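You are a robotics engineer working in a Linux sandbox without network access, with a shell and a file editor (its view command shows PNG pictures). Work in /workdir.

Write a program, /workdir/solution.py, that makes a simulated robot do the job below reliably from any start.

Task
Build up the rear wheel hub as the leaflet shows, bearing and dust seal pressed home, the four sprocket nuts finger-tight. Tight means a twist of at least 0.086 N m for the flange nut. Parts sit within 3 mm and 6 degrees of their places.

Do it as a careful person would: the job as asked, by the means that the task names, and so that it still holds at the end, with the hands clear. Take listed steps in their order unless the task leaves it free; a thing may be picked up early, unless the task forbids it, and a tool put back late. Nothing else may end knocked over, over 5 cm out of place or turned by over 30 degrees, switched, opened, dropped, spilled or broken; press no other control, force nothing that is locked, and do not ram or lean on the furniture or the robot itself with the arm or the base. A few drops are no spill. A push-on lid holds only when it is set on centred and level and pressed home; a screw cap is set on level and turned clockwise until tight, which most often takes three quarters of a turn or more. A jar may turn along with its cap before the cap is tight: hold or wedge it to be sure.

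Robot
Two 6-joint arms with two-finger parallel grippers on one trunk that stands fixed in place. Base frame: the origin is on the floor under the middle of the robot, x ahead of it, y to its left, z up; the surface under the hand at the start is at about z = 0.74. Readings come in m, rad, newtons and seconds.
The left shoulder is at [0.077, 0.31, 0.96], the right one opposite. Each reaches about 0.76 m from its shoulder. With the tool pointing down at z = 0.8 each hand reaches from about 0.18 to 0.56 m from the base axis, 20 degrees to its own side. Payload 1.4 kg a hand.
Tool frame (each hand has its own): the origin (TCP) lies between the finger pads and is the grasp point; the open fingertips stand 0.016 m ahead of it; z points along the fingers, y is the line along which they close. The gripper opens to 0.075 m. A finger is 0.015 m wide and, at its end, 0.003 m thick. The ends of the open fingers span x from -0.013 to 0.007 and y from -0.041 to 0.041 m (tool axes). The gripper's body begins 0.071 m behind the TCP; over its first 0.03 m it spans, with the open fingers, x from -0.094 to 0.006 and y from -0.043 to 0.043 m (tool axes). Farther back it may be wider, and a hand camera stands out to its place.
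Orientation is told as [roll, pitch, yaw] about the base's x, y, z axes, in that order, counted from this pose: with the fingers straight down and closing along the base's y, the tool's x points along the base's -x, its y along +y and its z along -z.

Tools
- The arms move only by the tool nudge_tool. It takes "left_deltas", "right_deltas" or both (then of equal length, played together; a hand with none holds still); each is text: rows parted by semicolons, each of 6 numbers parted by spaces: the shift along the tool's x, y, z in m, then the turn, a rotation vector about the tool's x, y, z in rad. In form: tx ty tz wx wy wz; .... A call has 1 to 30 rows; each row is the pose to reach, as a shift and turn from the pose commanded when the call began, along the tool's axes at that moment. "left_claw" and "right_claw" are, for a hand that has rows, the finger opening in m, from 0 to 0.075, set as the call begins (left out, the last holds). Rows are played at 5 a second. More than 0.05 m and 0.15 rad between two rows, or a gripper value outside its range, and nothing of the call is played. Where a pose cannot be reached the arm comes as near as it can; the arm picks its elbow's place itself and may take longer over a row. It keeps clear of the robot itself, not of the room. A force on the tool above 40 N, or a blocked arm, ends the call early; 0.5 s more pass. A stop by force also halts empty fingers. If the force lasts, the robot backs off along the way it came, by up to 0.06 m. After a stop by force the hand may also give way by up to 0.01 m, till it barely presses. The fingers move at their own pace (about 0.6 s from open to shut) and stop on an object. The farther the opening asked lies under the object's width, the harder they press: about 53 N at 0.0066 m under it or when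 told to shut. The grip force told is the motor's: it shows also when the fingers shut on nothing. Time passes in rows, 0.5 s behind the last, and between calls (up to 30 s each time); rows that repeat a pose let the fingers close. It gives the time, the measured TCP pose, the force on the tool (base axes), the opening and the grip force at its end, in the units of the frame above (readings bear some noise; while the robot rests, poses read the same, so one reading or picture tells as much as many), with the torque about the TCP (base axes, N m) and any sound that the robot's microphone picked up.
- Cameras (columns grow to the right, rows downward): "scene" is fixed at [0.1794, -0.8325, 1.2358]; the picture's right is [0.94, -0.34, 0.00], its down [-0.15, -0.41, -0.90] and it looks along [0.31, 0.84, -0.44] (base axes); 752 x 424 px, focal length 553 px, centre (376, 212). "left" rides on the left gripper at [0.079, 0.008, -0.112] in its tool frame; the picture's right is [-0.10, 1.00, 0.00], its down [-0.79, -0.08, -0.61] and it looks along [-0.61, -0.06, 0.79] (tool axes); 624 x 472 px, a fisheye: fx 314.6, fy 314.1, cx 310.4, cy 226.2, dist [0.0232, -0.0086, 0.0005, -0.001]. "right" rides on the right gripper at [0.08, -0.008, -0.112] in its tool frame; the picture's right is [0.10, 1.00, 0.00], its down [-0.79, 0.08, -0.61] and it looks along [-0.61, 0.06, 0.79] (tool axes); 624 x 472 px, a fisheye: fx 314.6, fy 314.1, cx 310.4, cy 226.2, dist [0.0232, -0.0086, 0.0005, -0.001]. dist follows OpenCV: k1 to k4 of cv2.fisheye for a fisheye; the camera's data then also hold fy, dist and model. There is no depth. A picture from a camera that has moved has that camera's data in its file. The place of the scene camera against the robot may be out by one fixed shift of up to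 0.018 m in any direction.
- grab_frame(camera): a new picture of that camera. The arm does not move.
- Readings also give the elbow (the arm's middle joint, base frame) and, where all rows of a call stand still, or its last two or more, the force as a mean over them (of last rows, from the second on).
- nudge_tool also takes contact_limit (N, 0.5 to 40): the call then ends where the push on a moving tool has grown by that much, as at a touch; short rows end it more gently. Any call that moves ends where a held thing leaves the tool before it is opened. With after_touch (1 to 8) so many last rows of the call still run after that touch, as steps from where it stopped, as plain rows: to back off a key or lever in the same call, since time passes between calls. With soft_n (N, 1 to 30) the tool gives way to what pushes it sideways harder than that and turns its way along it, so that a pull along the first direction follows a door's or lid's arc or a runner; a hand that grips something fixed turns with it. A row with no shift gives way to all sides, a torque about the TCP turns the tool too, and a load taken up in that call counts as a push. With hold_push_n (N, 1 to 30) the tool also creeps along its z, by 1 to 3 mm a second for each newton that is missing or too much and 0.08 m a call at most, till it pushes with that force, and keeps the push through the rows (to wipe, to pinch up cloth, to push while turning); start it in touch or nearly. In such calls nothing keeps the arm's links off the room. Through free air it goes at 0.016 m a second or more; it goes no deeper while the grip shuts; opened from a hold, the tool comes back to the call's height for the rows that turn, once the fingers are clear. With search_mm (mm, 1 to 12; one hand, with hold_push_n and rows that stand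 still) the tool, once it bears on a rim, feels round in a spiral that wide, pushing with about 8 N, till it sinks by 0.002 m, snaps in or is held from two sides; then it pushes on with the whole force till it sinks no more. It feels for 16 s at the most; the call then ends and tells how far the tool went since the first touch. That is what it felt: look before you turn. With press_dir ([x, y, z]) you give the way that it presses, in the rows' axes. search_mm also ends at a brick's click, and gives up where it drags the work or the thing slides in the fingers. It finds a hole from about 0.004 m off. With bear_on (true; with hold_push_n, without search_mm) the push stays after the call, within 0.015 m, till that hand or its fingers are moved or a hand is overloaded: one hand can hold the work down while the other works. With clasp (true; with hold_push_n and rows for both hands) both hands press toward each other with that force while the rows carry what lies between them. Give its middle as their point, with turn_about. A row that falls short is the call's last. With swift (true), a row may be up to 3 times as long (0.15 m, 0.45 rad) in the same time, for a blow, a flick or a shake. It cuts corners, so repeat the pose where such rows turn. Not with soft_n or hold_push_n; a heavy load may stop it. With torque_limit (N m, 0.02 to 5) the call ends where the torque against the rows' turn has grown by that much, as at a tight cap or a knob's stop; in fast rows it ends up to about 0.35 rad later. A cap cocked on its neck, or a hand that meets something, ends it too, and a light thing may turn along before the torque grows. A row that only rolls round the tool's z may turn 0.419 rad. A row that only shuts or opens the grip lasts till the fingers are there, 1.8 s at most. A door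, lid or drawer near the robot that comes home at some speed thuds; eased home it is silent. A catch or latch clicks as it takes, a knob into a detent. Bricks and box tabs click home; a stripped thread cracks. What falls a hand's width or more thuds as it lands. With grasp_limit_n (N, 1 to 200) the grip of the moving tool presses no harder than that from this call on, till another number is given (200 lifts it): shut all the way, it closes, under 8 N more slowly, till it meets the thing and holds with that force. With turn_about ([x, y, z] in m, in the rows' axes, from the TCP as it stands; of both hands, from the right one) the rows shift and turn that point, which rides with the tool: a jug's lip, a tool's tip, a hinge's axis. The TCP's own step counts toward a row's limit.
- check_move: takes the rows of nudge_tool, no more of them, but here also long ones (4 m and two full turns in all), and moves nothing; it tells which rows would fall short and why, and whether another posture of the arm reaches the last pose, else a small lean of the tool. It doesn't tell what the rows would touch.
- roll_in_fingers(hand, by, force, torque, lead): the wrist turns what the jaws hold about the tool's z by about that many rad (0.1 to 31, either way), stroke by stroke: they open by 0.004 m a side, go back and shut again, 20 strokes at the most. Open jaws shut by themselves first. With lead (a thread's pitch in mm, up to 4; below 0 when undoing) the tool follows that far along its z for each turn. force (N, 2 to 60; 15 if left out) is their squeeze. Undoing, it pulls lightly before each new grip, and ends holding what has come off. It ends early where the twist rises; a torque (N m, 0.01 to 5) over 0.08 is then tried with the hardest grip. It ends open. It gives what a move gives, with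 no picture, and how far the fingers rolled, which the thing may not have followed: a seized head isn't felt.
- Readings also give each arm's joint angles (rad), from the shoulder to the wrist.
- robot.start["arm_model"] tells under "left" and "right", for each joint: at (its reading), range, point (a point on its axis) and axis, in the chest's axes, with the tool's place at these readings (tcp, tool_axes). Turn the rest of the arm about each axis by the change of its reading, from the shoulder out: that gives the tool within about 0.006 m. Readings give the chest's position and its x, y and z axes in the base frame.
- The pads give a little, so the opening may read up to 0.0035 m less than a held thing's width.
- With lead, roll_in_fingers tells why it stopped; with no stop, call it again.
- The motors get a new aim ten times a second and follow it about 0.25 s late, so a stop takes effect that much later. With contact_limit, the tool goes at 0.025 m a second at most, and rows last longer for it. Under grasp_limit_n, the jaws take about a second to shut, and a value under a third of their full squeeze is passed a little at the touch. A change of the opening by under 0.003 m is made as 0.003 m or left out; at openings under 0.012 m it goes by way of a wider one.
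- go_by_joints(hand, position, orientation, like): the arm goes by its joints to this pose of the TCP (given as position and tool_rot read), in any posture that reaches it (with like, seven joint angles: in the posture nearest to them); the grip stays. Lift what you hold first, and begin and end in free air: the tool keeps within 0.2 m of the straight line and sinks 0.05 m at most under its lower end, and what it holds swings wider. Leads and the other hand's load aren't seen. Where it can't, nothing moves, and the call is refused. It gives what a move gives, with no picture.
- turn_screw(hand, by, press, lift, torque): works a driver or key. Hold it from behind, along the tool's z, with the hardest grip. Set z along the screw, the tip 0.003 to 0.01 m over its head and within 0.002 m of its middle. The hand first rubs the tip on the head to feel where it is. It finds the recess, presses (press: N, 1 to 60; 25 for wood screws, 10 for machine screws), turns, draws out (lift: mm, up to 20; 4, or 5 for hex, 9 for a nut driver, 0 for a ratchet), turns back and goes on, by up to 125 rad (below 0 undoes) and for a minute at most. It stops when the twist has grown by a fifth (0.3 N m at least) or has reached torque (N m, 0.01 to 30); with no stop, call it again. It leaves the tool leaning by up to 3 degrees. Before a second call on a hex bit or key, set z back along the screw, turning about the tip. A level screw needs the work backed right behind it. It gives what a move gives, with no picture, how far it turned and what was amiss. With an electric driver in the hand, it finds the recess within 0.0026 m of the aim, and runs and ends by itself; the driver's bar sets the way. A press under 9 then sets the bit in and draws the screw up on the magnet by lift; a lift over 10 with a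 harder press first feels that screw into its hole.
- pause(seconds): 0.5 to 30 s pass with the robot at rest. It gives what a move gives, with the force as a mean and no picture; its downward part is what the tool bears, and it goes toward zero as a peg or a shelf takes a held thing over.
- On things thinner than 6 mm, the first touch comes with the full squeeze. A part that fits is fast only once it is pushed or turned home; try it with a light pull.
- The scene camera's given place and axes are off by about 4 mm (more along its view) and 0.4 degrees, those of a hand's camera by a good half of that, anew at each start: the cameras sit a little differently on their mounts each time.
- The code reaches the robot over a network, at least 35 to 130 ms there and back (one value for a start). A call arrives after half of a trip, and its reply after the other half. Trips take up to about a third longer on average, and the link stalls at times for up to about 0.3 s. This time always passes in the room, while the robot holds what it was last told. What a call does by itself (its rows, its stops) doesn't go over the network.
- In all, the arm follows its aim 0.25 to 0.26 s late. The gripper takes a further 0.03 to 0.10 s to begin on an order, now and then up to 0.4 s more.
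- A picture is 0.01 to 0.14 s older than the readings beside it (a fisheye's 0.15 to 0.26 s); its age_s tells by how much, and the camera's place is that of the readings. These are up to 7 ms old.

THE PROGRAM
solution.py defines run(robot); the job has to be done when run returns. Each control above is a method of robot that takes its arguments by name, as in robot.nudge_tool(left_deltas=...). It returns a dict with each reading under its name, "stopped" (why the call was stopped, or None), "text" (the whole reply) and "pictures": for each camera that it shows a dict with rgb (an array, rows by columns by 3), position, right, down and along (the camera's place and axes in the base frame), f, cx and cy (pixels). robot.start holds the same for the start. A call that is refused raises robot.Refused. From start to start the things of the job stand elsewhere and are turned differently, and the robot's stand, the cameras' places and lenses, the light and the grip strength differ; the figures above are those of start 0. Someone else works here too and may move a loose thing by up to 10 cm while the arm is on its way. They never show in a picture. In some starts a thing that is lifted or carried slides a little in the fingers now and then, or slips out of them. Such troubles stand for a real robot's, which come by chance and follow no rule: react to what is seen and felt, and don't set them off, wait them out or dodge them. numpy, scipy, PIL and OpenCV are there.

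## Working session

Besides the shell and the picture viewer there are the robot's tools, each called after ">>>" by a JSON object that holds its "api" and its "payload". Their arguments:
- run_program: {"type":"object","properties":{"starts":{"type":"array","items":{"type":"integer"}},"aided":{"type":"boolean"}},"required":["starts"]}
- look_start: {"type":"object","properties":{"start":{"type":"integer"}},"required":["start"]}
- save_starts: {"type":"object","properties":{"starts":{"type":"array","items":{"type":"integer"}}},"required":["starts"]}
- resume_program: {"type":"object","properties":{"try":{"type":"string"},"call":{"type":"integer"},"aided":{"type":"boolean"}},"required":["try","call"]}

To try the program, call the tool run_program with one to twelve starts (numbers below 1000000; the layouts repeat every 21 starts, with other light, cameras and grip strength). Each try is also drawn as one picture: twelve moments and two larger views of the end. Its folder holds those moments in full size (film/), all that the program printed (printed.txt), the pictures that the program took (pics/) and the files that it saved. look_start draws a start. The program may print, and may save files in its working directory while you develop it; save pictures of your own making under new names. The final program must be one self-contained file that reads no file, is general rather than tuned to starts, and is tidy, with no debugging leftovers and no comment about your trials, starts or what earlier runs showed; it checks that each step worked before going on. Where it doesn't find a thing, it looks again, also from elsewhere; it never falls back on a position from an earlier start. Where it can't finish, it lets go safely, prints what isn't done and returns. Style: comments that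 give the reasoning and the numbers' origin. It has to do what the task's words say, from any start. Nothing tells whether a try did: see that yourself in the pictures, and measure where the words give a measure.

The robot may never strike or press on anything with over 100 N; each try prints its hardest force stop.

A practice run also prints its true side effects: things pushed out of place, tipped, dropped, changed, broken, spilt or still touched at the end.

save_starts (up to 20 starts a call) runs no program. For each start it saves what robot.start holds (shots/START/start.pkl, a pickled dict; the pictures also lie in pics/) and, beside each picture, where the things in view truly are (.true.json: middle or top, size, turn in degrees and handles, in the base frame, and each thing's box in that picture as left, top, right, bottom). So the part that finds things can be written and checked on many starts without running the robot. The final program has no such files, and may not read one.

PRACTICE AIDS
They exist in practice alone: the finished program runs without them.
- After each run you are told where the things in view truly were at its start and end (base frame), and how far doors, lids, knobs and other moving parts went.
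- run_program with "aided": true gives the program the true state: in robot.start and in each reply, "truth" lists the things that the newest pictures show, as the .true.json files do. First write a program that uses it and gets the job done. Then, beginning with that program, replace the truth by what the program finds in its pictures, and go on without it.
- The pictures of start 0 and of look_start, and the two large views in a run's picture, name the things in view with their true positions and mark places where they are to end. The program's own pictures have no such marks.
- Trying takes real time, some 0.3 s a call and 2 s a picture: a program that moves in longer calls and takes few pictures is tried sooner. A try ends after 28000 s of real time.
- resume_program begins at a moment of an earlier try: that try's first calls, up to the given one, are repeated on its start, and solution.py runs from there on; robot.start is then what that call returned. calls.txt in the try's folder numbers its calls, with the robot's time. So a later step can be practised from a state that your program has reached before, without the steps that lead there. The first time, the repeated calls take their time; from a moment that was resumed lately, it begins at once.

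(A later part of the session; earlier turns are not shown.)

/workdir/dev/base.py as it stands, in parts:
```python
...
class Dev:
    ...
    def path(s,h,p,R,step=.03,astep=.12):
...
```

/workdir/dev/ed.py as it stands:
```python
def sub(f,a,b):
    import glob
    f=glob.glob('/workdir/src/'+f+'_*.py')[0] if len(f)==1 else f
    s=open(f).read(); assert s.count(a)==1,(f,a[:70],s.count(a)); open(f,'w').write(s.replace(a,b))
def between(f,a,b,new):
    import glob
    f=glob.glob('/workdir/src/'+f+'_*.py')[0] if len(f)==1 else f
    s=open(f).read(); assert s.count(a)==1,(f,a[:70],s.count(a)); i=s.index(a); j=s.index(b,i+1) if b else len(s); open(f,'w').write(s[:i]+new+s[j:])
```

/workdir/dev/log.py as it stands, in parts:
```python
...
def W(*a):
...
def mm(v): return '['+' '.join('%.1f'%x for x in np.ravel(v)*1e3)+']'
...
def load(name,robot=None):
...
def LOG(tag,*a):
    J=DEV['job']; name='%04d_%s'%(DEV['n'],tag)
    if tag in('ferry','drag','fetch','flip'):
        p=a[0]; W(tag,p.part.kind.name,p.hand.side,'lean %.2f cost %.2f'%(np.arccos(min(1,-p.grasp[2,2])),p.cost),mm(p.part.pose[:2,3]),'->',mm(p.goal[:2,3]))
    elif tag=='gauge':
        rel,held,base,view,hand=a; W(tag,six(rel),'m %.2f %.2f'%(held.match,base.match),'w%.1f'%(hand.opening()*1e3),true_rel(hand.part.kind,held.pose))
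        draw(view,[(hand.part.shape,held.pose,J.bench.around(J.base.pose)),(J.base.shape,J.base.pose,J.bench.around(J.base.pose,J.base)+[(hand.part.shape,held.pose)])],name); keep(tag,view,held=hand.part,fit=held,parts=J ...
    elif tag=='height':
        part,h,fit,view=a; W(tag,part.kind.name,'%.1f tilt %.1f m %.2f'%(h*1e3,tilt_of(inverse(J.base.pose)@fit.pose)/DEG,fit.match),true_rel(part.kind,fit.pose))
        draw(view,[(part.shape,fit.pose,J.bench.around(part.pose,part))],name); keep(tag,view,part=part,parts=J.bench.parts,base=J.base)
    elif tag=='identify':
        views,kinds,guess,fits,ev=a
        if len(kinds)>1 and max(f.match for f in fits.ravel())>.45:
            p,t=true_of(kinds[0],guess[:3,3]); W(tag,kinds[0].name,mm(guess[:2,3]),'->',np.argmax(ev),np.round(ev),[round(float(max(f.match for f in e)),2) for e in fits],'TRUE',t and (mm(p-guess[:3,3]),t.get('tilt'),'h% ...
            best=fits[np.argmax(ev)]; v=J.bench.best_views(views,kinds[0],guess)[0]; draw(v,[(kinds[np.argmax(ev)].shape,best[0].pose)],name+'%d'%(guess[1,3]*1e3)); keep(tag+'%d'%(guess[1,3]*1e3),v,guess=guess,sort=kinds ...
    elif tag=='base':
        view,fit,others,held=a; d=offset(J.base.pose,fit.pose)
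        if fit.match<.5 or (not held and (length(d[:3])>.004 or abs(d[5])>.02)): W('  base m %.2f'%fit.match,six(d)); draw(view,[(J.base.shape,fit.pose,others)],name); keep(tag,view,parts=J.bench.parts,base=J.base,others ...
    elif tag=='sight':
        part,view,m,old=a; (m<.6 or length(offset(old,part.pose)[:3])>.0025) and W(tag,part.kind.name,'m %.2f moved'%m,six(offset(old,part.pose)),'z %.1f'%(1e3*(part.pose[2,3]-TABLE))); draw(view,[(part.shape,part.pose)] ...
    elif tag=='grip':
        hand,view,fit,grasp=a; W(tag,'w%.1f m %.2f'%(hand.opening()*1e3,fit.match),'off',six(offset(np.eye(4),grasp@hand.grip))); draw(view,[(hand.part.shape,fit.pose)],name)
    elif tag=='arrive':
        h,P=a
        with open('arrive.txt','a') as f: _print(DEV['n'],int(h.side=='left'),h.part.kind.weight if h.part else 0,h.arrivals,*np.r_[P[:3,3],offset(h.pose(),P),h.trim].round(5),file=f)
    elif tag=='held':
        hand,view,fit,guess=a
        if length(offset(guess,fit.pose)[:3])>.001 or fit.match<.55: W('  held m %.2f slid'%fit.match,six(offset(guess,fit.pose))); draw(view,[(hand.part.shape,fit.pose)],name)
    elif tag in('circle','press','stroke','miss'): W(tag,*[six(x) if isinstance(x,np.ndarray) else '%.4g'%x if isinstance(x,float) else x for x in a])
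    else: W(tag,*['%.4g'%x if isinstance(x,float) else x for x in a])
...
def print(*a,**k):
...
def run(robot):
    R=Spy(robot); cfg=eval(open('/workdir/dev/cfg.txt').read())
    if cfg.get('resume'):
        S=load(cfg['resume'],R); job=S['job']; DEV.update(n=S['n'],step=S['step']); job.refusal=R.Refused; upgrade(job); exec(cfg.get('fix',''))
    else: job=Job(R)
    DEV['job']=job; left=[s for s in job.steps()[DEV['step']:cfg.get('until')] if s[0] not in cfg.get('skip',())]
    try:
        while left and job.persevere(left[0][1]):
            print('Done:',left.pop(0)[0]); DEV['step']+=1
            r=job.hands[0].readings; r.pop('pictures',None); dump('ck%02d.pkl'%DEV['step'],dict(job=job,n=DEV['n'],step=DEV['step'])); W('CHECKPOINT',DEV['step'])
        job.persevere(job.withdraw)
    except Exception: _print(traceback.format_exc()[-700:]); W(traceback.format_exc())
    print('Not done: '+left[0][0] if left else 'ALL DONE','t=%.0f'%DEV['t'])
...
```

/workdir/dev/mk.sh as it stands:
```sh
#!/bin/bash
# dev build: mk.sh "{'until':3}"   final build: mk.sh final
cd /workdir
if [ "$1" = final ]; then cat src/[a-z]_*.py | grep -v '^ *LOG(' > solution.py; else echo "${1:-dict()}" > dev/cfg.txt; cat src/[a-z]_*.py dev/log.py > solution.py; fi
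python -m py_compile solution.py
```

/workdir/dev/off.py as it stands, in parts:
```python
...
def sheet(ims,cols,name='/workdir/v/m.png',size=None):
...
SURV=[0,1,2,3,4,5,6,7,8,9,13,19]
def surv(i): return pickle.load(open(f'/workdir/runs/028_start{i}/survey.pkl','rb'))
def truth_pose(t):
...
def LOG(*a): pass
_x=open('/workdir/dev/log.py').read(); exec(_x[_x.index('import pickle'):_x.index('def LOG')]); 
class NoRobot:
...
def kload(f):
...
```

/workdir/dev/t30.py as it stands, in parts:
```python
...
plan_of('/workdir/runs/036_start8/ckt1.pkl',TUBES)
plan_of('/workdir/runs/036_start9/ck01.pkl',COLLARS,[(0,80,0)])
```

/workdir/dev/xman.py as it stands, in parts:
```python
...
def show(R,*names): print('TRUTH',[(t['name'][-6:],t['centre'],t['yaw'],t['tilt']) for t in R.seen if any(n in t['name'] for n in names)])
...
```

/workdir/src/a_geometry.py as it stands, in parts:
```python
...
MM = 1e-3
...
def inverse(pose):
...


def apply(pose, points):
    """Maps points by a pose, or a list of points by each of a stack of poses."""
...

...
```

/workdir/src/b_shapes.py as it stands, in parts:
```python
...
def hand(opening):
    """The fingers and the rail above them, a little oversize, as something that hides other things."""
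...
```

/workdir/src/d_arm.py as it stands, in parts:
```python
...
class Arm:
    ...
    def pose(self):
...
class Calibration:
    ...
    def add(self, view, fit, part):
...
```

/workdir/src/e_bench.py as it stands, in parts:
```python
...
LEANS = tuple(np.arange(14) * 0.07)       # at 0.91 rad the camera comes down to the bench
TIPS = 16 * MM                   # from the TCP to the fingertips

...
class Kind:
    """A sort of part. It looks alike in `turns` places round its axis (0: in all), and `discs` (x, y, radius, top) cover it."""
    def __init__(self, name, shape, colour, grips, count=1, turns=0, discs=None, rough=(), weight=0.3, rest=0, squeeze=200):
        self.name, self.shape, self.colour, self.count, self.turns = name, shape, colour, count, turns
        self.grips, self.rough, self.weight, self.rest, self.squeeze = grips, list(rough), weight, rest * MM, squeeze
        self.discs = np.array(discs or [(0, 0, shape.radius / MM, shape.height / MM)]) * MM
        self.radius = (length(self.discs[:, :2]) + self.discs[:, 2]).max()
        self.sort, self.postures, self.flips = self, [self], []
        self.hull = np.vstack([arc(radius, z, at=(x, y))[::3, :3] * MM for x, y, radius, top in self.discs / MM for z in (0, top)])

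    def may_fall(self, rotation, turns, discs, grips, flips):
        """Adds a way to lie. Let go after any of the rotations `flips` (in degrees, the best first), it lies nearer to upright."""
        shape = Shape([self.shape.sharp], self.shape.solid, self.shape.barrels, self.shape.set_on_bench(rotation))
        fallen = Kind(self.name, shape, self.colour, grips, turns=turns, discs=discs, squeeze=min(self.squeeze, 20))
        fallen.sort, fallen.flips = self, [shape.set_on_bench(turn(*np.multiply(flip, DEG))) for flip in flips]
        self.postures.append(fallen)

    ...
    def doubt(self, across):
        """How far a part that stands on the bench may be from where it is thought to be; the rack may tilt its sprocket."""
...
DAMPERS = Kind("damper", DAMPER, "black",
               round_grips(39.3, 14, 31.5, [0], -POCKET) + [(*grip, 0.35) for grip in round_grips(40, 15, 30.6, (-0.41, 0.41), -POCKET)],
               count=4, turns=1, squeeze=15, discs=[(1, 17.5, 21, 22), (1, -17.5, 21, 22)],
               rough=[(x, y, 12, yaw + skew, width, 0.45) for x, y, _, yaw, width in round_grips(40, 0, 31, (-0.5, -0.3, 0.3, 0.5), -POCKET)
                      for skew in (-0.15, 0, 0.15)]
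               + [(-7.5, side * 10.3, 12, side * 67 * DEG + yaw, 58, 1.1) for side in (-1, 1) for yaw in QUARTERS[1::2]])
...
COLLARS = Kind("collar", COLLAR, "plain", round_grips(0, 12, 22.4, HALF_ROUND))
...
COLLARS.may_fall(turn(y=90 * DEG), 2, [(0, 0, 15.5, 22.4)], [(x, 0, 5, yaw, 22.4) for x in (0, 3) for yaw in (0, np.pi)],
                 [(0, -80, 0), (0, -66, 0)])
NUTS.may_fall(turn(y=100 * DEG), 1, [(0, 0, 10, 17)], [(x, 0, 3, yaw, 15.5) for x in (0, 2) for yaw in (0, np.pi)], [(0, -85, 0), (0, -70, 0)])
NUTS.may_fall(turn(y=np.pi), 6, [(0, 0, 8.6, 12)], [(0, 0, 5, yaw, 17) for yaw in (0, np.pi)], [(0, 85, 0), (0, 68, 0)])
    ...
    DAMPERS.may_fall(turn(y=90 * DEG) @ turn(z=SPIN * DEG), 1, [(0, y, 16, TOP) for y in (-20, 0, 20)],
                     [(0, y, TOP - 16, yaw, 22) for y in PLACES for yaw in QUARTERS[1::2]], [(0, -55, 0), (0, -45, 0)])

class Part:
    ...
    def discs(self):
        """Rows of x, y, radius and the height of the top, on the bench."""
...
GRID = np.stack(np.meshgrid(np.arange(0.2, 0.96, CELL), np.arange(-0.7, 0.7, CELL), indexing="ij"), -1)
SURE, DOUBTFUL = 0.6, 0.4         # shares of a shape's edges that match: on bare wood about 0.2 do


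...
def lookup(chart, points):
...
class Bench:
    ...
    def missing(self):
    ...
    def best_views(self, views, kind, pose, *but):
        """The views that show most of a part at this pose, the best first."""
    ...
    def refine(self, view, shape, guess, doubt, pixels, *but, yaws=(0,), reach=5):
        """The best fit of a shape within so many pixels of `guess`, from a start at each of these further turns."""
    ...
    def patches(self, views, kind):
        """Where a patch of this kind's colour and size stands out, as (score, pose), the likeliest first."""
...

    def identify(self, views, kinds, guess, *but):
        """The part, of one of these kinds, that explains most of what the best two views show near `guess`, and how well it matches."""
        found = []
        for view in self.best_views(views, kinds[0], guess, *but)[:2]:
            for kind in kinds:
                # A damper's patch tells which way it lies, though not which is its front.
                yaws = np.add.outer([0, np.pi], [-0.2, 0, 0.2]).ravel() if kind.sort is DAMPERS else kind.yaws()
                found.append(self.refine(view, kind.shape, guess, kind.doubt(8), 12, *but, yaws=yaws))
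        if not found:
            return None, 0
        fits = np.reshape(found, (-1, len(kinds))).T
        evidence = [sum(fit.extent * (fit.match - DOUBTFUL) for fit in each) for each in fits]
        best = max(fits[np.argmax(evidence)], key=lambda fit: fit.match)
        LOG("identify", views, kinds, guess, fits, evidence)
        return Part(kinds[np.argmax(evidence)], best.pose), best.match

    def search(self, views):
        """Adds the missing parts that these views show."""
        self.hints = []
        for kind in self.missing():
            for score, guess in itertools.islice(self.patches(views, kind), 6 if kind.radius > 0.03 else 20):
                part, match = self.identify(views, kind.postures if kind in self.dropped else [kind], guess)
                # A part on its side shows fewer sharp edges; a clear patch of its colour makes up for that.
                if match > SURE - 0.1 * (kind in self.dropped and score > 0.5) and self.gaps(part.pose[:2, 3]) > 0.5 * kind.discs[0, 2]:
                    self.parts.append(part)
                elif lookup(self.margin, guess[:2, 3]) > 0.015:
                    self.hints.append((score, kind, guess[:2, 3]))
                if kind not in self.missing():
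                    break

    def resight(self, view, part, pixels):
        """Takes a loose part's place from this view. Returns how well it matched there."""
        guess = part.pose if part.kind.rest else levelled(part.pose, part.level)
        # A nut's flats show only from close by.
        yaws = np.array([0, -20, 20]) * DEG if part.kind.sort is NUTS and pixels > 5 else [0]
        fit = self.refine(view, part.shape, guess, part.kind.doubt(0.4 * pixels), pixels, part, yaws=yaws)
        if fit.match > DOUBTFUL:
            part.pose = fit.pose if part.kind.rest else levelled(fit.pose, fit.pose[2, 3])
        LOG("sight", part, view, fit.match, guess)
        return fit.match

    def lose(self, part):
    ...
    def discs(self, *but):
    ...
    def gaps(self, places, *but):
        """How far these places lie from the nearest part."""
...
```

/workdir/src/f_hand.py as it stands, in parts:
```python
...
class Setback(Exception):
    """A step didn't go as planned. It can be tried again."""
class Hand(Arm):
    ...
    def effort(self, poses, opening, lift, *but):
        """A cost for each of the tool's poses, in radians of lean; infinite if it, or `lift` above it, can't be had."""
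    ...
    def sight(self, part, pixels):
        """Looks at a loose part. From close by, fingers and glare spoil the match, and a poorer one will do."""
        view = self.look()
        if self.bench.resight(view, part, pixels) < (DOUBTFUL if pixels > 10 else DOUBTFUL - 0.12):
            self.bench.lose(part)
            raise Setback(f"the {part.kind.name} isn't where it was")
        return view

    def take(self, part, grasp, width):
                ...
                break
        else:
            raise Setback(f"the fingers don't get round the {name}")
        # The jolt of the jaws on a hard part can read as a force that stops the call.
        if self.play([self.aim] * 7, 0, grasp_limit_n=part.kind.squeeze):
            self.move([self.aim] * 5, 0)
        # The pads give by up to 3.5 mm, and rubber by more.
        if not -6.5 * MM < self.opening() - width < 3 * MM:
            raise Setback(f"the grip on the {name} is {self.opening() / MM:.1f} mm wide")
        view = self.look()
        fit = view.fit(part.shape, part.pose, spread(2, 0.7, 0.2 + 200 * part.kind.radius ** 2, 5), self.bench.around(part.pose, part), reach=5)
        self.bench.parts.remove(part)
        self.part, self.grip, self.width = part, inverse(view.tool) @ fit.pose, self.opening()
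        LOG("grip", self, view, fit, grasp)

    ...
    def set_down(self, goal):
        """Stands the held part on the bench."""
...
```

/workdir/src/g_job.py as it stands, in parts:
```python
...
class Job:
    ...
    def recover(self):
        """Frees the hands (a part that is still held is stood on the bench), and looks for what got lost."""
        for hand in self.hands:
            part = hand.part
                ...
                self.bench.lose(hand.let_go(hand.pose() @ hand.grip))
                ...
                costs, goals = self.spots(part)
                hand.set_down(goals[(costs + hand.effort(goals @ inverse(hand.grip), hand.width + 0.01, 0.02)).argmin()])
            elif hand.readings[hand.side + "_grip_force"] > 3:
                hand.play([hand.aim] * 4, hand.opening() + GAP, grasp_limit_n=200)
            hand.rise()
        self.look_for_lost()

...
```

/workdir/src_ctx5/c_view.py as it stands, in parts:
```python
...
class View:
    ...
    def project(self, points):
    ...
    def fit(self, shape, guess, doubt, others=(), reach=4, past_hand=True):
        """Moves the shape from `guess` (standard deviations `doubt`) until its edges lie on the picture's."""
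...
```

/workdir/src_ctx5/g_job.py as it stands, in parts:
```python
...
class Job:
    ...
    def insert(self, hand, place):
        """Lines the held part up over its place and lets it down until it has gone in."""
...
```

```bash
cd /workdir; python - <<'EOF'
import sys; sys.path.insert(0,'/workdir/dev')
from ed import *
between('e','    def identify(','    def resight(','''    def identify(self, views, kinds, guess, *but):
        """The part, of one of these kinds, that explains most of what the best two views show near `guess`, and how well it matches."""
        found = []
        for view in self.best_views(views, kinds[0], guess, *but)[:2]:
            for kind in kinds:
                # A damper's patch tells which way it lies, though not which is its front; unless it stands on end.
                lengthwise = kind.sort is DAMPERS and kind.shape.height < 0.04
                yaws = np.add.outer([0, np.pi], [-0.2, 0, 0.2]).ravel() if lengthwise else kind.yaws()
                found.append(self.refine(view, kind.shape, guess, kind.doubt(8), 12 + 12 * (kind.shape.height > 0.04), *but, yaws=yaws))
        if not found:
            return None, 0
        fits = np.reshape(found, (-1, len(kinds))).T
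        evidence = [sum(fit.extent * (fit.match - kind.sure + 0.2) for fit in each) for kind, each in zip(kinds, fits)]
        best = max(fits[np.argmax(evidence)], key=lambda fit: fit.match)
        LOG("identify", views, kinds, guess, fits, evidence)
        return Part(kinds[np.argmax(evidence)], best.pose), best.match

    def search(self, views):
        """Adds the missing parts that these views show."""
        self.hints = []
        for kind in self.missing():
            for score, guess in itertools.islice(self.patches(views, kind), 6 if kind.radius > 0.03 else 20):
                # The more ways a part may lie, the sooner something else fits: only a clear patch may be a fallen part.
                part, match = self.identify(views, kind.postures if kind in self.dropped and score > 0.4 else [kind], guess)
                LOG("patch", kind.name, guess[:2, 3], float(score), float(match))
                if part and match > part.kind.sure and self.gaps(part.pose[:2, 3]) > 0.5 * kind.discs[0, 2]:
                    self.parts.append(part)
                elif lookup(self.margin, guess[:2, 3]) > 0.015:
                    self.hints.append((score, kind, guess[:2, 3]))
                if kind not in self.missing():
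                    break

''')
sub('e','''SURE, DOUBTFUL = 0.6, 0.4         # shares of a shape's edges that match: on bare wood about 0.2 do
''','')
sub('e','''TIPS = 16 * MM ''','''SURE, DOUBTFUL = 0.6, 0.4        # shares of a shape's edges that match: on bare wood about 0.2 do
TIPS = 16 * MM ''')
sub('e','self.sort, self.postures, self.flips = self, [self], []','self.sort, self.postures, self.flips, self.sure = self, [self], [], SURE')
sub('e','def may_fall(self, rotation, turns, discs, grips, flips):','def may_fall(self, rotation, turns, discs, grips, flips, sure=SURE):')
sub('e','''        self.postures.append(fallen)''','''        fallen.sure = sure
        self.postures.append(fallen)''')
sub('e','[(0, -80, 0), (0, -66, 0)])','[(0, -80, 0), (0, -66, 0)], sure=0.5)')
sub('e','[(0, -85, 0), (0, -70, 0)])','[(0, -85, 0), (0, -70, 0)], sure=0.53)')
sub('e','[(0, -55, 0), (0, -45, 0)])','[(0, -55, 0), (0, -45, 0)], sure=0.68)')
sub('f','''            raise Setback(f"the grip on the {name} is''','''            self.bench.lose(part)
            raise Setback(f"the grip on the {name} is''')
sub('g','''                hand.set_down(goals[(costs + hand.effort(goals @ inverse(hand.grip), hand.width + 0.01, 0.02)).argmin()])
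''','''                hand.set_down(goals[(costs + hand.effort(goals @ inverse(hand.grip), hand.width + 0.01, 0.02)).argmin()])
                # It may not have gone in because it isn't what it was taken for, or not that way up.
                self.bench.lose(part)
''')
sub('/workdir/dev/log.py',"""    elif tag=='base':""","""    elif tag=='patch':
        if J.bench.dropped and a[2]>.35: W(tag,a[0],mm(a[1]),'s %.2f m %.2f'%a[2:])
    elif tag=='base':""")
EOF
cat > dev/t32.py <<'EOF'
from off import *
def LOG(tag,*a):
    if tag=='patch': print('  patch',a[0],a[1].round(3),'s %.2f m %.2f'%a[2:])
    if tag=='identify' and len(a[1])>1: print('  ident',np.round(a[4]),[round(float(max(f.match for f in e)),2) for e in a[3]])
for f in sys.argv[1:]:
  for f in sorted(glob.glob('/workdir/runs/'+f)):
    K=kload(f); B=load(f.split('/k/')[0]+'/ck01.pkl',NoRobot)['job'].bench; B.parts=K['parts']; B.dropped={K['sort']}
    t=time.time(); print(f[14:]); n=len(B.parts); B.search([K['view']]); print('  ->',[(p.kind.name,p.kind.sort.postures.index(p.kind),p.pose[:2,3].round(3)) for p in B.parts[n:]],'%.1fs'%(time.time()-t))
EOF
cd dev; python t32.py '037_start9/k/*identify*' '037_start7/k/02*identify*' '037_start17/k/01*identify*' '036_start17/k/*identify*' '036_start9/k/0097*' 2>&1 | cut -c1-150
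```

```text
037_start9/k/0081_identify442.pkl
  -> [('collar', 1, array([0.406, 0.442]))] 0.3s
037_start9/k/0103_identify559.pkl
  -> [('damper', 0, array([0.419, 0.558]))] 1.6s
037_start9/k/0129_identify659.pkl
  -> [('damper', 4, array([0.372, 0.331]))] 1.6s
037_start7/k/0219_identify364.pkl
  -> [('collar', 0, array([0.382, 0.364]))] 0.2s
037_start17/k/0103_identify-442.pkl
  -> [('nut', 0, array([ 0.375, -0.442]))] 0.3s
037_start17/k/0130_identify319.pkl
  -> [('damper', 4, array([0.372, 0.314]))] 1.6s
037_start17/k/0152_identify374.pkl
  -> [('damper', 1, array([0.38 , 0.372]))] 1.8s
037_start17/k/0176_identify332.pkl
  -> [('damper', 2, array([0.353, 0.331]))] 1.6s
037_start17/k/0198_identify344.pkl
  -> [('damper', 0, array([0.399, 0.346]))] 1.9s
036_start17/k/0068_identify-422.pkl
  -> [('nut', 0, array([ 0.406, -0.423]))] 0.4s
036_start17/k/0091_identify234.pkl
  -> [('collar', 1, array([0.361, 0.237]))] 0.2s
036_start17/k/0091_identify602.pkl
  -> [('collar', 1, array([0.361, 0.237]))] 0.3s
036_start17/k/0102_identify182.pkl
  -> [('collar', 1, array([0.716, 0.159]))] 0.2s
036_start17/k/0110_identify172.pkl
  -> [('collar', 1, array([0.712, 0.168]))] 0.2s
036_start9/k/0097_identify177.pkl
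  -> [('nut', 1, array([0.355, 0.176]))] 0.4s
```

```bash
cd /workdir/dev; cat > t33.py <<'EOF'
from off import *
ims=[]
for f in ['036_start17/k/0102_identify182.pkl','036_start17/k/0110_identify172.pkl']:
    f='/workdir/runs/'+f; K=kload(f); B=load(f.split('/k/')[0]+'/ck01.pkl',NoRobot)['job'].bench; B.parts=K['parts']; B.dropped={K['sort']}
    B.search([K['view']]); p=B.parts[-1]; v=K['view']; print(B.leaflet,lookup(B.margin,p.pose[:2,3]),[(round(float(s),2),g[:2,3]) for s,g in B.patches([v],COLLARS)])
    im=v.rgb[...,::-1].copy()
    for u in v.project(apply(p.pose,p.shape.points)): cv2.circle(im,tuple(int(x) for x in u),1,(0,0,255))
    ims.append(im)
sheet(ims,2)
EOF
python t33.py
```

```text
(np.float64(-0.2475000000000096), np.float64(0.18499999999998118), array([0.01 , 0.701])) -0.01539649365274411 [(0.38, array([0.565, 0.605])), (0.38, array([0.59 , 0.605])), (0.33, array([0.713, 0.19 ])), (0.31, array([0.61 , 0.605])), (0.31, array([0.77, 0.19])), (0.3, array([0.4  , 0.602])), (0.3, array([0.743, 0.19 ])), (0.29, array([0.488, 0.602])), (0.29, array([0.528, 0.602]))]
(np.float64(-0.2475000000000096), np.float64(0.18499999999998118), array([0.01 , 0.701])) -0.01305531582719115 [(0.44, array([ 0.695, -0.158])), (0.43, array([ 0.695, -0.135])), (0.43, array([0.885, 0.21 ])), (0.41, array([0.698, 0.142])), (0.4, array([ 0.695, -0.075])), (0.4, array([ 0.695, -0.103])), (0.38, array([0.698, 0.102])), (0.38, array([0.885, 0.237])), (0.38, array([0.695, 0.012])), (0.37, array([ 0.695, -0.053])), (0.37, array([ 0.695, -0.03 ])), (0.35, array([0.695, 0.045])), (0.35, array([0.888, 0.322])), (0.35, array([0.885, 0.382])), (0.35, array([0.885, 0.277])), (0.34, array([ 0.693, -0.178])), (0.34, array([0.883, 0.352])), (0.34, array([0.885, 0.302])), (0.32, array([0.888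, 0.257])), (0.29, array([0.695, 0.067]))]
```

View /workdir/v/m.png

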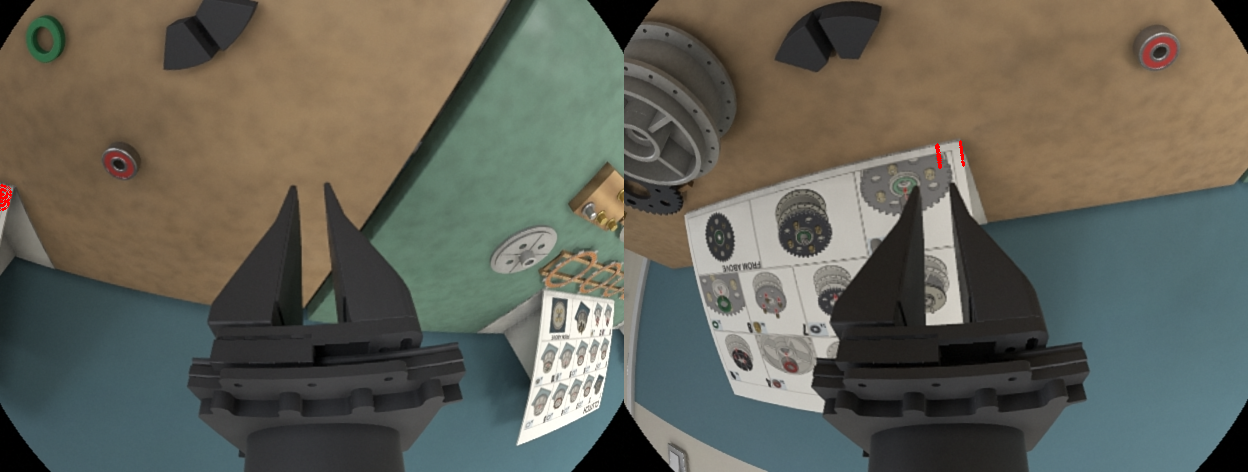

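```bash
cd /workdir; python - <<'EOF'
import sys; sys.path.insert(0,'/workdir/dev')
from ed import *
sub('e','''                if part and match > part.kind.sure and self.gaps(part.pose[:2, 3]) > 0.5 * kind.discs[0, 2]:
''','''                free = part and lookup(self.margin, part.pose[:2, 3]) > 3 * MM and self.gaps(part.pose[:2, 3]) > 0.5 * kind.discs[0, 2]
                if free and match > part.kind.sure:
''')
EOF
cat dev/dryall.sh; bash dev/dryall.sh 2>&1 | tail -45 | cut -c1-260
```

```text
cd /workdir/dev; seq 0 19 | OMP_NUM_THREADS=1 xargs -P 2 -n 1 python dry.py > /tmp/dry.txt 2>&1; sort -n /tmp/dry.txt | grep -E '!!|HIT|\(no|Error' | cut -c1-700; sort -n /tmp/dry.txt | awk '{n=gsub(/>>/,""); printf "%s:%d ", $1, n}'
3 7s rows 3531 site[ .46 -.18] c8.2 from[.65 .05] >>car.r(.0,.4) ==hub.l(.7,.8) >>tub.l(.0,.7) tub.r(.0,.0) bea.r(.4,.5) >>dam.r(.7,2.2) dam.r(.0,.1) >>dam.l(.4,2.3) dam.r(.0,.4) >>dam.l(.4,2.4) dam.r(.0,.4) >>dam.l(.8,3.5) dam.r(.0,.6) car.r(.0,.1) spr.r(.5,.
13 7s rows 3438 site[ .46 -.2 ] c9.4 from[.67 .03] >>nut.r(.1,.3) >>car.r(.0,.5) ==hub.l(.8,.9) tub.r(.0,.2) >>bea.l(.0,1.1) bea.r(.0,.1) >>dam.l(.0,2.1) dam.r(.4,.4) >>dam.l(.8,2.7) dam.r(.4,.4) >>dam.l(.0,2.1) dam.r(.4,.5) HIT-0 HIT-0 HIT-3 raked >>dam.l(.8,
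0:4 1:2 2:6 3:9 4:5 5:6 6:7 7:3 8:3 9:3 10:3 11:4 12:4 13:9 14:4 15:1 16:4 17:4 18:4 19:4 
```

```bash
cd /workdir
dev/mk.sh "dict()"
```

```text
(no output)
```

>>> {"api": "run_program", "payload": {"starts": [0,1,2,3,4,10,13,14], "aided": true}}

```text
start 0: the program ran to its end; ended at 2058 s after 1107 calls; force stops 0; side effects: none; picture: runs/038_start0/film.png
truly, at the start (base frame, m): rear wheel hub middle [0.508, -0.075, 0.771], turned -90.0 degrees; black distance tube middle [0.596, 0.179, 0.757], turned 103.0 degrees; rubber damper middle [0.36, -0.022, 0.751], turned 45.0 degrees; rubber damper middle [0.44, 0.303, 0.751], turned -37.0 degrees; rubber damper middle [0.588, 0.266, 0.751], turned -96.0 degrees; rubber damper middle [0.492, 0.192, 0.751], turned 77.0 degrees; sprocket carrier middle [0.383, -0.255, 0.761], turned -160.0 degrees; chain sprocket middle [0.574, -0.279, 0.752], turned -68.0 degrees; silver axle collar middle [0.619, -0.077, 0.751], turned 1.0 degrees; wheel bearing middle [0.407, 0.089, 0.746], turned 108.0 degrees; green dust seal middle [0.534, 0.118, 0.744], turned -27.0 degrees; flange nut middle [0.623, -0.032, 0.746], turned 98.0 degrees; flange nut middle [0.401, -0.134, 0.746], turned 1.0 degrees; flange nut middle [0.663, -0.138, 0.746], turned 136.0 degrees; flange nut middle [0.443, -0.374, 0.746], turned -75.0 degrees
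truly, at the end (base frame, m): rear wheel hub middle [0.368, -0.022, 0.771], turned -92.0 degrees; sprocket carrier middle [0.367, -0.022, 0.806], turned -93.0 degrees; chain sprocket middle [0.366, -0.021, 0.813], turned -93.0 degrees; silver axle collar middle [0.366, -0.022, 0.826], turned 37.0 degrees; wheel bearing middle [0.368, -0.022, 0.796], turned 34.0 degrees; green dust seal middle [0.367, -0.022, 0.819], turned -13.0 degrees; flange nut middle [0.333, -0.052, 0.822], turned 180.0 degrees; flange nut middle [0.397, -0.055, 0.822], turned 116.0 degrees; flange nut middle [0.4, 0.009, 0.822], turned -179.0 degrees; flange nut middle [0.336, 0.012, 0.822], turned 8.0 degrees
Setback: the carrier slipped out of the fingers
Setback: the seal doesn't go in
ALL DONE t=2058

start 1: the program ran to its end; ended at 1866 s after 969 calls; force stops 0; side effects: none; picture: runs/038_start1/film.png
truly, at the start (base frame, m): rear wheel hub middle [0.521, 0.034, 0.771], turned -78.0 degrees; black distance tube middle [0.593, 0.425, 0.757], turned -112.0 degrees; rubber damper middle [0.681, 0.281, 0.751], turned 113.0 degrees; rubber damper middle [0.461, 0.378, 0.751], turned -100.0 degrees; rubber damper middle [0.574, 0.218, 0.751], turned -31.0 degrees; rubber damper middle [0.379, 0.303, 0.751], turned 126.0 degrees; sprocket carrier middle [0.553, -0.446, 0.761], turned -38.0 degrees; chain sprocket middle [0.572, -0.225, 0.752], turned -65.0 degrees; wheel bearing middle [0.345, -0.14, 0.746], turned 74.0 degrees; green dust seal middle [0.385, 0.142, 0.744], turned -129.0 degrees; flange nut middle [0.422, -0.252, 0.746], turned -15.0 degrees; flange nut middle [0.411, -0.344, 0.746], turned -28.0 degrees; flange nut middle [0.393,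 -0.145, 0.746], turned 106.0 degrees; flange nut middle [0.367, -0.293, 0.746], turned 66.0 degrees
truly, at the end (base frame, m): rear wheel hub middle [0.381, -0.032, 0.771], turned -77.0 degrees; sprocket carrier middle [0.38, -0.032, 0.806], turned -79.0 degrees; chain sprocket middle [0.381, -0.031, 0.813], turned 11.0 degrees; silver axle collar middle [0.38, -0.032, 0.826], turned -19.0 degrees; green dust seal middle [0.38, -0.032, 0.819], turned -133.0 degrees; flange nut middle [0.405, 0.005, 0.822], turned 60.0 degrees; flange nut middle [0.355, -0.069, 0.822], turned 56.0 degrees; flange nut middle [0.418, -0.057, 0.822], turned -125.0 degrees; flange nut middle [0.343, -0.007, 0.822], turned -174.0 degrees
Setback: the seal doesn't go in
ALL DONE t=1866

start 2: the program ran to its end; ended at 2152 s after 1085 calls; force stops 0; side effects: none; picture: runs/038_start2/film.png
truly, at the start (base frame, m): rear wheel hub middle [0.55, -0.037, 0.771], turned 75.0 degrees; black distance tube middle [0.425, -0.118, 0.757], turned -39.0 degrees; rubber damper middle [0.539, 0.143, 0.751], turned -64.0 degrees; rubber damper middle [0.408, 0.24, 0.751], turned -116.0 degrees; rubber damper middle [0.71, 0.139, 0.751], turned -166.0 degrees; rubber damper middle [0.612, 0.241, 0.751], turned 137.0 degrees; sprocket carrier middle [0.485, -0.26, 0.761], turned -86.0 degrees; chain sprocket middle [0.654, -0.28, 0.752], turned -77.0 degrees; silver axle collar middle [0.623, 0.109, 0.751], turned 10.0 degrees; wheel bearing middle [0.434, 0.122, 0.746], turned 176.0 degrees; green dust seal middle [0.399, -0.036, 0.744], turned 143.0 degrees; flange nut middle [0.703, -0.476, 0.746], turned -3.0 degrees; flange nut middle [0.506, -0.432,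 0.746], turned 85.0 degrees; flange nut middle [0.491, -0.533, 0.746], turned 161.0 degrees; flange nut middle [0.391, -0.178, 0.746], turned 130.0 degrees
truly, at the end (base frame, m): rear wheel hub middle [0.413, -0.075, 0.771], turned 71.0 degrees; sprocket carrier middle [0.413, -0.074, 0.806], turned -20.0 degrees; chain sprocket middle [0.413, -0.074, 0.813], turned -19.0 degrees; silver axle collar middle [0.412, -0.074, 0.826], turned -2.0 degrees; green dust seal middle [0.413, -0.074, 0.819], turned 144.0 degrees; flange nut middle [0.454, -0.055, 0.822], turned 111.0 degrees; flange nut middle [0.394, -0.033, 0.822], turned 179.0 degrees; flange nut middle [0.432, -0.115, 0.822], turned -14.0 degrees; flange nut middle [0.372, -0.093, 0.822], turned -129.0 degrees
Setback: the sprocket has to be taken another way
Setback: the sprocket slipped out of the fingers
Setback: the sprocket slipped out of the fingers
Setback: the nut isn't where it was
ALL DONE t=2152

start 3: the program ran to its end; ended at 1780 s after 1015 calls; force stops 0; side effects: none; picture: runs/038_start3/film.png
truly, at the start (base frame, m): rear wheel hub middle [0.648, 0.052, 0.771], turned -172.0 degrees; black distance tube middle [0.511, 0.258, 0.757], turned 60.0 degrees; rubber damper middle [0.687, 0.421, 0.751], turned 26.0 degrees; rubber damper middle [0.513, 0.17, 0.751], turned 8.0 degrees; rubber damper middle [0.606, 0.227, 0.751], turned -144.0 degrees; rubber damper middle [0.556, 0.368, 0.751], turned 145.0 degrees; sprocket carrier middle [0.468, -0.155, 0.761], turned 86.0 degrees; chain sprocket middle [0.663, -0.239, 0.75], turned -74.0 degrees; silver axle collar middle [0.743, 0.25, 0.751], turned 21.0 degrees; wheel bearing middle [0.475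, 0.077, 0.746], turned -12.0 degrees; green dust seal middle [0.441, 0.205, 0.744], turned 75.0 degrees; flange nut middle [0.528, -0.248, 0.746], turned 128.0 degrees; flange nut middle [0.464, 0.018, 0.746], turned -167.0 degrees; flange nut middle [0.535, -0.349, 0.746], turned -96.0 degrees
truly, at the end (base frame, m): rear wheel hub middle [0.453, -0.172, 0.771], turned -168.0 degrees; sprocket carrier middle [0.453, -0.171, 0.806], turned 12.0 degrees; chain sprocket middle [0.461, -0.183, 0.829], turned -82.0 degrees; silver axle collar middle [0.743, 0.25, 0.751], turned 21.0 degrees; green dust seal middle [0.441, 0.205, 0.744], turned 75.0 degrees; flange nut middle [0.528, -0.248, 0.746], turned 128.0 degrees; flange nut middle [0.464, 0.018, 0.746], turned -167.0 degrees; flange nut middle [0.762, 0.066, 0.746], turned 103.0 degrees; flange nut middle [0.535, -0.349, 0.746], turned -96.0 degrees
Setback: the hub isn't where it was
Setback: the bearing doesn't go in
Setback: the sprocket slipped out of the fingers
Setback: no sprocket is to be found
Setback: no sprocket is to be found
Setback: no sprocket is to be found
Setback: no sprocket is to be found
Setback: no sprocket is to be found
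Setback: no sprocket is to be found
Not done: sprocket t=1780

start 4: the program ran to its end; ended at 408 s after 275 calls; force stops 0; side effects: none; picture: runs/038_start4/film.png
truly, at the start (base frame, m): rear wheel hub middle [0.498, -0.128, 0.771], turned -83.0 degrees; black distance tube middle [0.56, -0.011, 0.757], turned 131.0 degrees; rubber damper middle [0.681, 0.054, 0.751], turned 24.0 degrees; rubber damper middle [0.449, 0.233, 0.751], turned 157.0 degrees; rubber damper middle [0.67, -0.111, 0.751], turned 142.0 degrees; rubber damper middle [0.576, 0.207, 0.751], turned -44.0 degrees; sprocket carrier middle [0.439, -0.311, 0.761], turned 23.0 degrees; chain sprocket middle [0.653, -0.325, 0.752], turned -70.0 degrees; silver axle collar middle [0.693, -0.03, 0.751], turned 147.0 degrees; wheel bearing middle [0.532, 0.289, 0.746], turned 48.0 degrees; green dust seal middle [0.453, 0.093, 0.744], turned -22.0 degrees; flange nut middle [0.37, -0.084, 0.746], turned 70.0 degrees; flange nut middle [0.505, -0.449, 0.746], turned -74.0 degrees; flange nut middle [0.486, -0.533, 0.746], turned 67.0 degrees; flange nut middle [0.504, -0.568, 0.746], turned -82.0 degrees
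truly, at the end (base frame, m): rear wheel hub middle [0.438, -0.157, 0.771], turned -84.0 degrees; black distance tube middle [0.438, -0.157, 0.772], turned 126.0 degrees; rubber damper middle [0.681, 0.054, 0.751], turned 24.0 degrees; rubber damper middle [0.449, 0.233, 0.751], turned 157.0 degrees; rubber damper middle [0.67, -0.111, 0.751], turned 142.0 degrees; rubber damper middle [0.576, 0.207, 0.751], turned -44.0 degrees; sprocket carrier middle [0.439, -0.311, 0.761], turned 23.0 degrees; chain sprocket middle [0.653, -0.325, 0.752], turned -70.0 degrees; silver axle collar middle [0.693, -0.03, 0.751], turned 147.0 degrees; wheel bearing middle [0.532, 0.289, 0.746], turned 48.0 degrees; green dust seal middle [0.453, 0.093, 0.744], turned -22.0 degrees; flange nut middle [0.37, -0.084, 0.746], turned 70.0 degrees; flange nut middle [0.505, -0.449, 0.746], turned -74.0 degrees; flange nut middle [0.486, -0.533, 0.746], turned 67.0 degrees; flange nut middle [0.504, -0.568, 0.746], turned -82.0 degrees
Setback: the tube doesn't sit right, and has to come out again
Setback: the fingers don't get round the tube
Setback: the fingers don't get round the tube
Setback: the fingers don't get round the tube
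Setback: the fingers don't get round the tube
Setback: the fingers don't get round the tube
Setback: the tube isn't where it was
Not done: distance tube t=408

start 10: the program ran to its end; ended at 2140 s after 1059 calls; force stops 0; side effects: none; picture: runs/038_start10/film.png
truly, at the start (base frame, m): rear wheel hub middle [0.542, -0.06, 0.771], turned 41.0 degrees; black distance tube middle [0.428, 0.109, 0.757], turned 77.0 degrees; rubber damper middle [0.546, 0.214, 0.751], turned 106.0 degrees; rubber damper middle [0.36, 0.316, 0.751], turned -164.0 degrees; rubber damper middle [0.497, 0.113, 0.751], turned 130.0 degrees; rubber damper middle [0.653, 0.266, 0.751], turned -169.0 degrees; sprocket carrier middle [0.399, -0.262, 0.761], turned 166.0 degrees; chain sprocket middle [0.598, -0.271, 0.752], turned -70.0 degrees; silver axle collar middle [0.375, 0.135, 0.751], turned 44.0 degrees; wheel bearing middle [0.367, -0.127, 0.746], turned -58.0 degrees; green dust seal middle [0.517, 0.334, 0.744], turned -63.0 degrees; flange nut middle [0.447, -0.473, 0.746], turned 53.0 degrees; flange nut middle [0.494, -0.415, 0.746], turned 69.0 degrees; flange nut middle [0.364, 0.005, 0.746], turned -97.0 degrees; flange nut middle [0.569, -0.47, 0.746], turned -3.0 degrees
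truly, at the end (base frame, m): rear wheel hub middle [0.374, -0.037, 0.771], turned 40.0 degrees; sprocket carrier middle [0.374, -0.038, 0.806], turned -140.0 degrees; chain sprocket middle [0.375, -0.038, 0.813], turned 40.0 degrees; silver axle collar middle [0.374, -0.038, 0.826], turned 83.0 degrees; green dust seal middle [0.374, -0.038, 0.819], turned -158.0 degrees; flange nut middle [0.378, 0.007, 0.822], turned -177.0 degrees; flange nut middle [0.329, -0.034, 0.822], turned -179.0 degrees; flange nut middle [0.419, -0.042, 0.822], turned -5.0 degrees; flange nut middle [0.37, -0.083, 0.822], turned 175.0 degrees
Setback: the seal doesn't go in
ALL DONE t=2140

start 13: the program ran to its end; ended at 2487 s after 1361 calls; force stops 1, the hardest at 40 N; side effects: none; picture: runs/038_start13/film.png
truly, at the start (base frame, m): rear wheel hub middle [0.671, 0.026, 0.771], turned -178.0 degrees; black distance tube middle [0.447, 0.062, 0.757], turned -25.0 degrees; rubber damper middle [0.539, 0.187, 0.751], turned -172.0 degrees; rubber damper middle [0.477, 0.268, 0.751], turned -82.0 degrees; rubber damper middle [0.693, 0.194, 0.751], turned 100.0 degrees; rubber damper middle [0.756, 0.315, 0.751], turned -160.0 degrees; sprocket carrier middle [0.525, -0.174, 0.761], turned -87.0 degrees; chain sprocket middle [0.703, -0.175, 0.752], turned -70.0 degrees; silver axle collar middle [0.615, 0.317, 0.751], turned 51.0 degrees; wheel bearing middle [0.448, 0.116, 0.746], turned 55.0 degrees; green dust seal middle [0.498, 0.009, 0.744], turned 0.0 degrees; flange nut middle [0.459, -0.065, 0.746], turned -103.0 degrees; flange nut middle [0.455, -0.309, 0.746], turned 27.0 degrees; flange nut middle [0.498, -0.077, 0.746], turned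 -84.0 degrees; flange nut middle [0.525, -0.32, 0.746], turned -148.0 degrees
truly, at the end (base frame, m): rear wheel hub middle [0.462, -0.203, 0.771], turned -171.0 degrees; sprocket carrier middle [0.462, -0.203, 0.806], turned -172.0 degrees; chain sprocket middle [0.462, -0.203, 0.813], turned -83.0 degrees; silver axle collar middle [0.462, -0.203, 0.826], turned -17.0 degrees; green dust seal middle [0.462, -0.203, 0.819], turned -115.0 degrees; flange nut middle [0.426, -0.176, 0.822], turned -84.0 degrees; flange nut middle [0.434, -0.239, 0.822], turned 146.0 degrees; flange nut middle [0.489, -0.167, 0.822], turned -25.0 degrees; flange nut middle [0.498, -0.231, 0.822], turned -91.0 degrees
Setback: the damper doesn't go in
Setback: the damper doesn't go in
Setback: stopped in row 7 (right hand): the force on the tool passed its limit at 40 N (the readings are from after the
Setback: the sprocket slipped out of the fingers
Setback: the sprocket slipped out of the fingers
Setback: the sprocket slipped out of the fingers
Setback: the sprocket slipped out of the fingers
ALL DONE t=2487

start 14: the program ran to its end; ended at 2661 s after 1553 calls; force stops 0; side effects: none; picture: runs/038_start14/film.png
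truly, at the start (base frame, m): rear wheel hub middle [0.437, -0.022, 0.771], turned 85.0 degrees; black distance tube middle [0.658, -0.04, 0.757], turned 81.0 degrees; rubber damper middle [0.589, -0.012, 0.751], turned -77.0 degrees; rubber damper middle [0.363, 0.117, 0.751], turned 66.0 degrees; rubber damper middle [0.661, 0.222, 0.751], turned 94.0 degrees; rubber damper middle [0.377, 0.248, 0.751], turned -32.0 degrees; sprocket carrier middle [0.376, -0.305, 0.761], turned -176.0 degrees; chain sprocket middle [0.603, -0.275, 0.752], turned -70.0 degrees; silver axle collar middle [0.541, 0.221, 0.751], turned -49.0 degrees; wheel bearing middle [0.605, 0.095, 0.746], turned 173.0 degrees; green dust seal middle [0.526, 0.1, 0.744], turned -96.0 degrees; flange nut middle [0.41, -0.487, 0.746], turned 126.0 degrees; flange nut middle [0.556, -0.422, 0.746], turned -23.0 degrees; flange nut middle [0.467, -0.313, 0.746], turned 56.0 degrees; flange nut middle [0.457, -0.411, 0.746], turned 3.0 degrees
truly, at the end (base frame, m): rear wheel hub middle [0.381, -0.011, 0.771], turned 85.0 degrees; sprocket carrier middle [0.381, -0.01, 0.806], turned -95.0 degrees; chain sprocket middle [0.381, -0.009, 0.813], turned -95.0 degrees; silver axle collar middle [0.38, -0.009, 0.826], turned -68.0 degrees; green dust seal middle [0.381, -0.01, 0.819], turned -157.0 degrees; flange nut middle [0.352, 0.025, 0.822], turned -100.0 degrees; flange nut middle [0.415, 0.019, 0.822], turned 12.0 degrees; flange nut middle [0.346, -0.039, 0.822], turned 128.0 degrees; flange nut middle [0.41, -0.044, 0.822], turned 112.0 degrees
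Setback: the tube isn't where it was
Setback: the seal doesn't go in
Setback: the seal doesn't go in
Setback: the seal doesn't go in
Setback: the seal doesn't go in
Setback: the seal doesn't go in
Setback: the seal doesn't go in
ALL DONE t=2661
```

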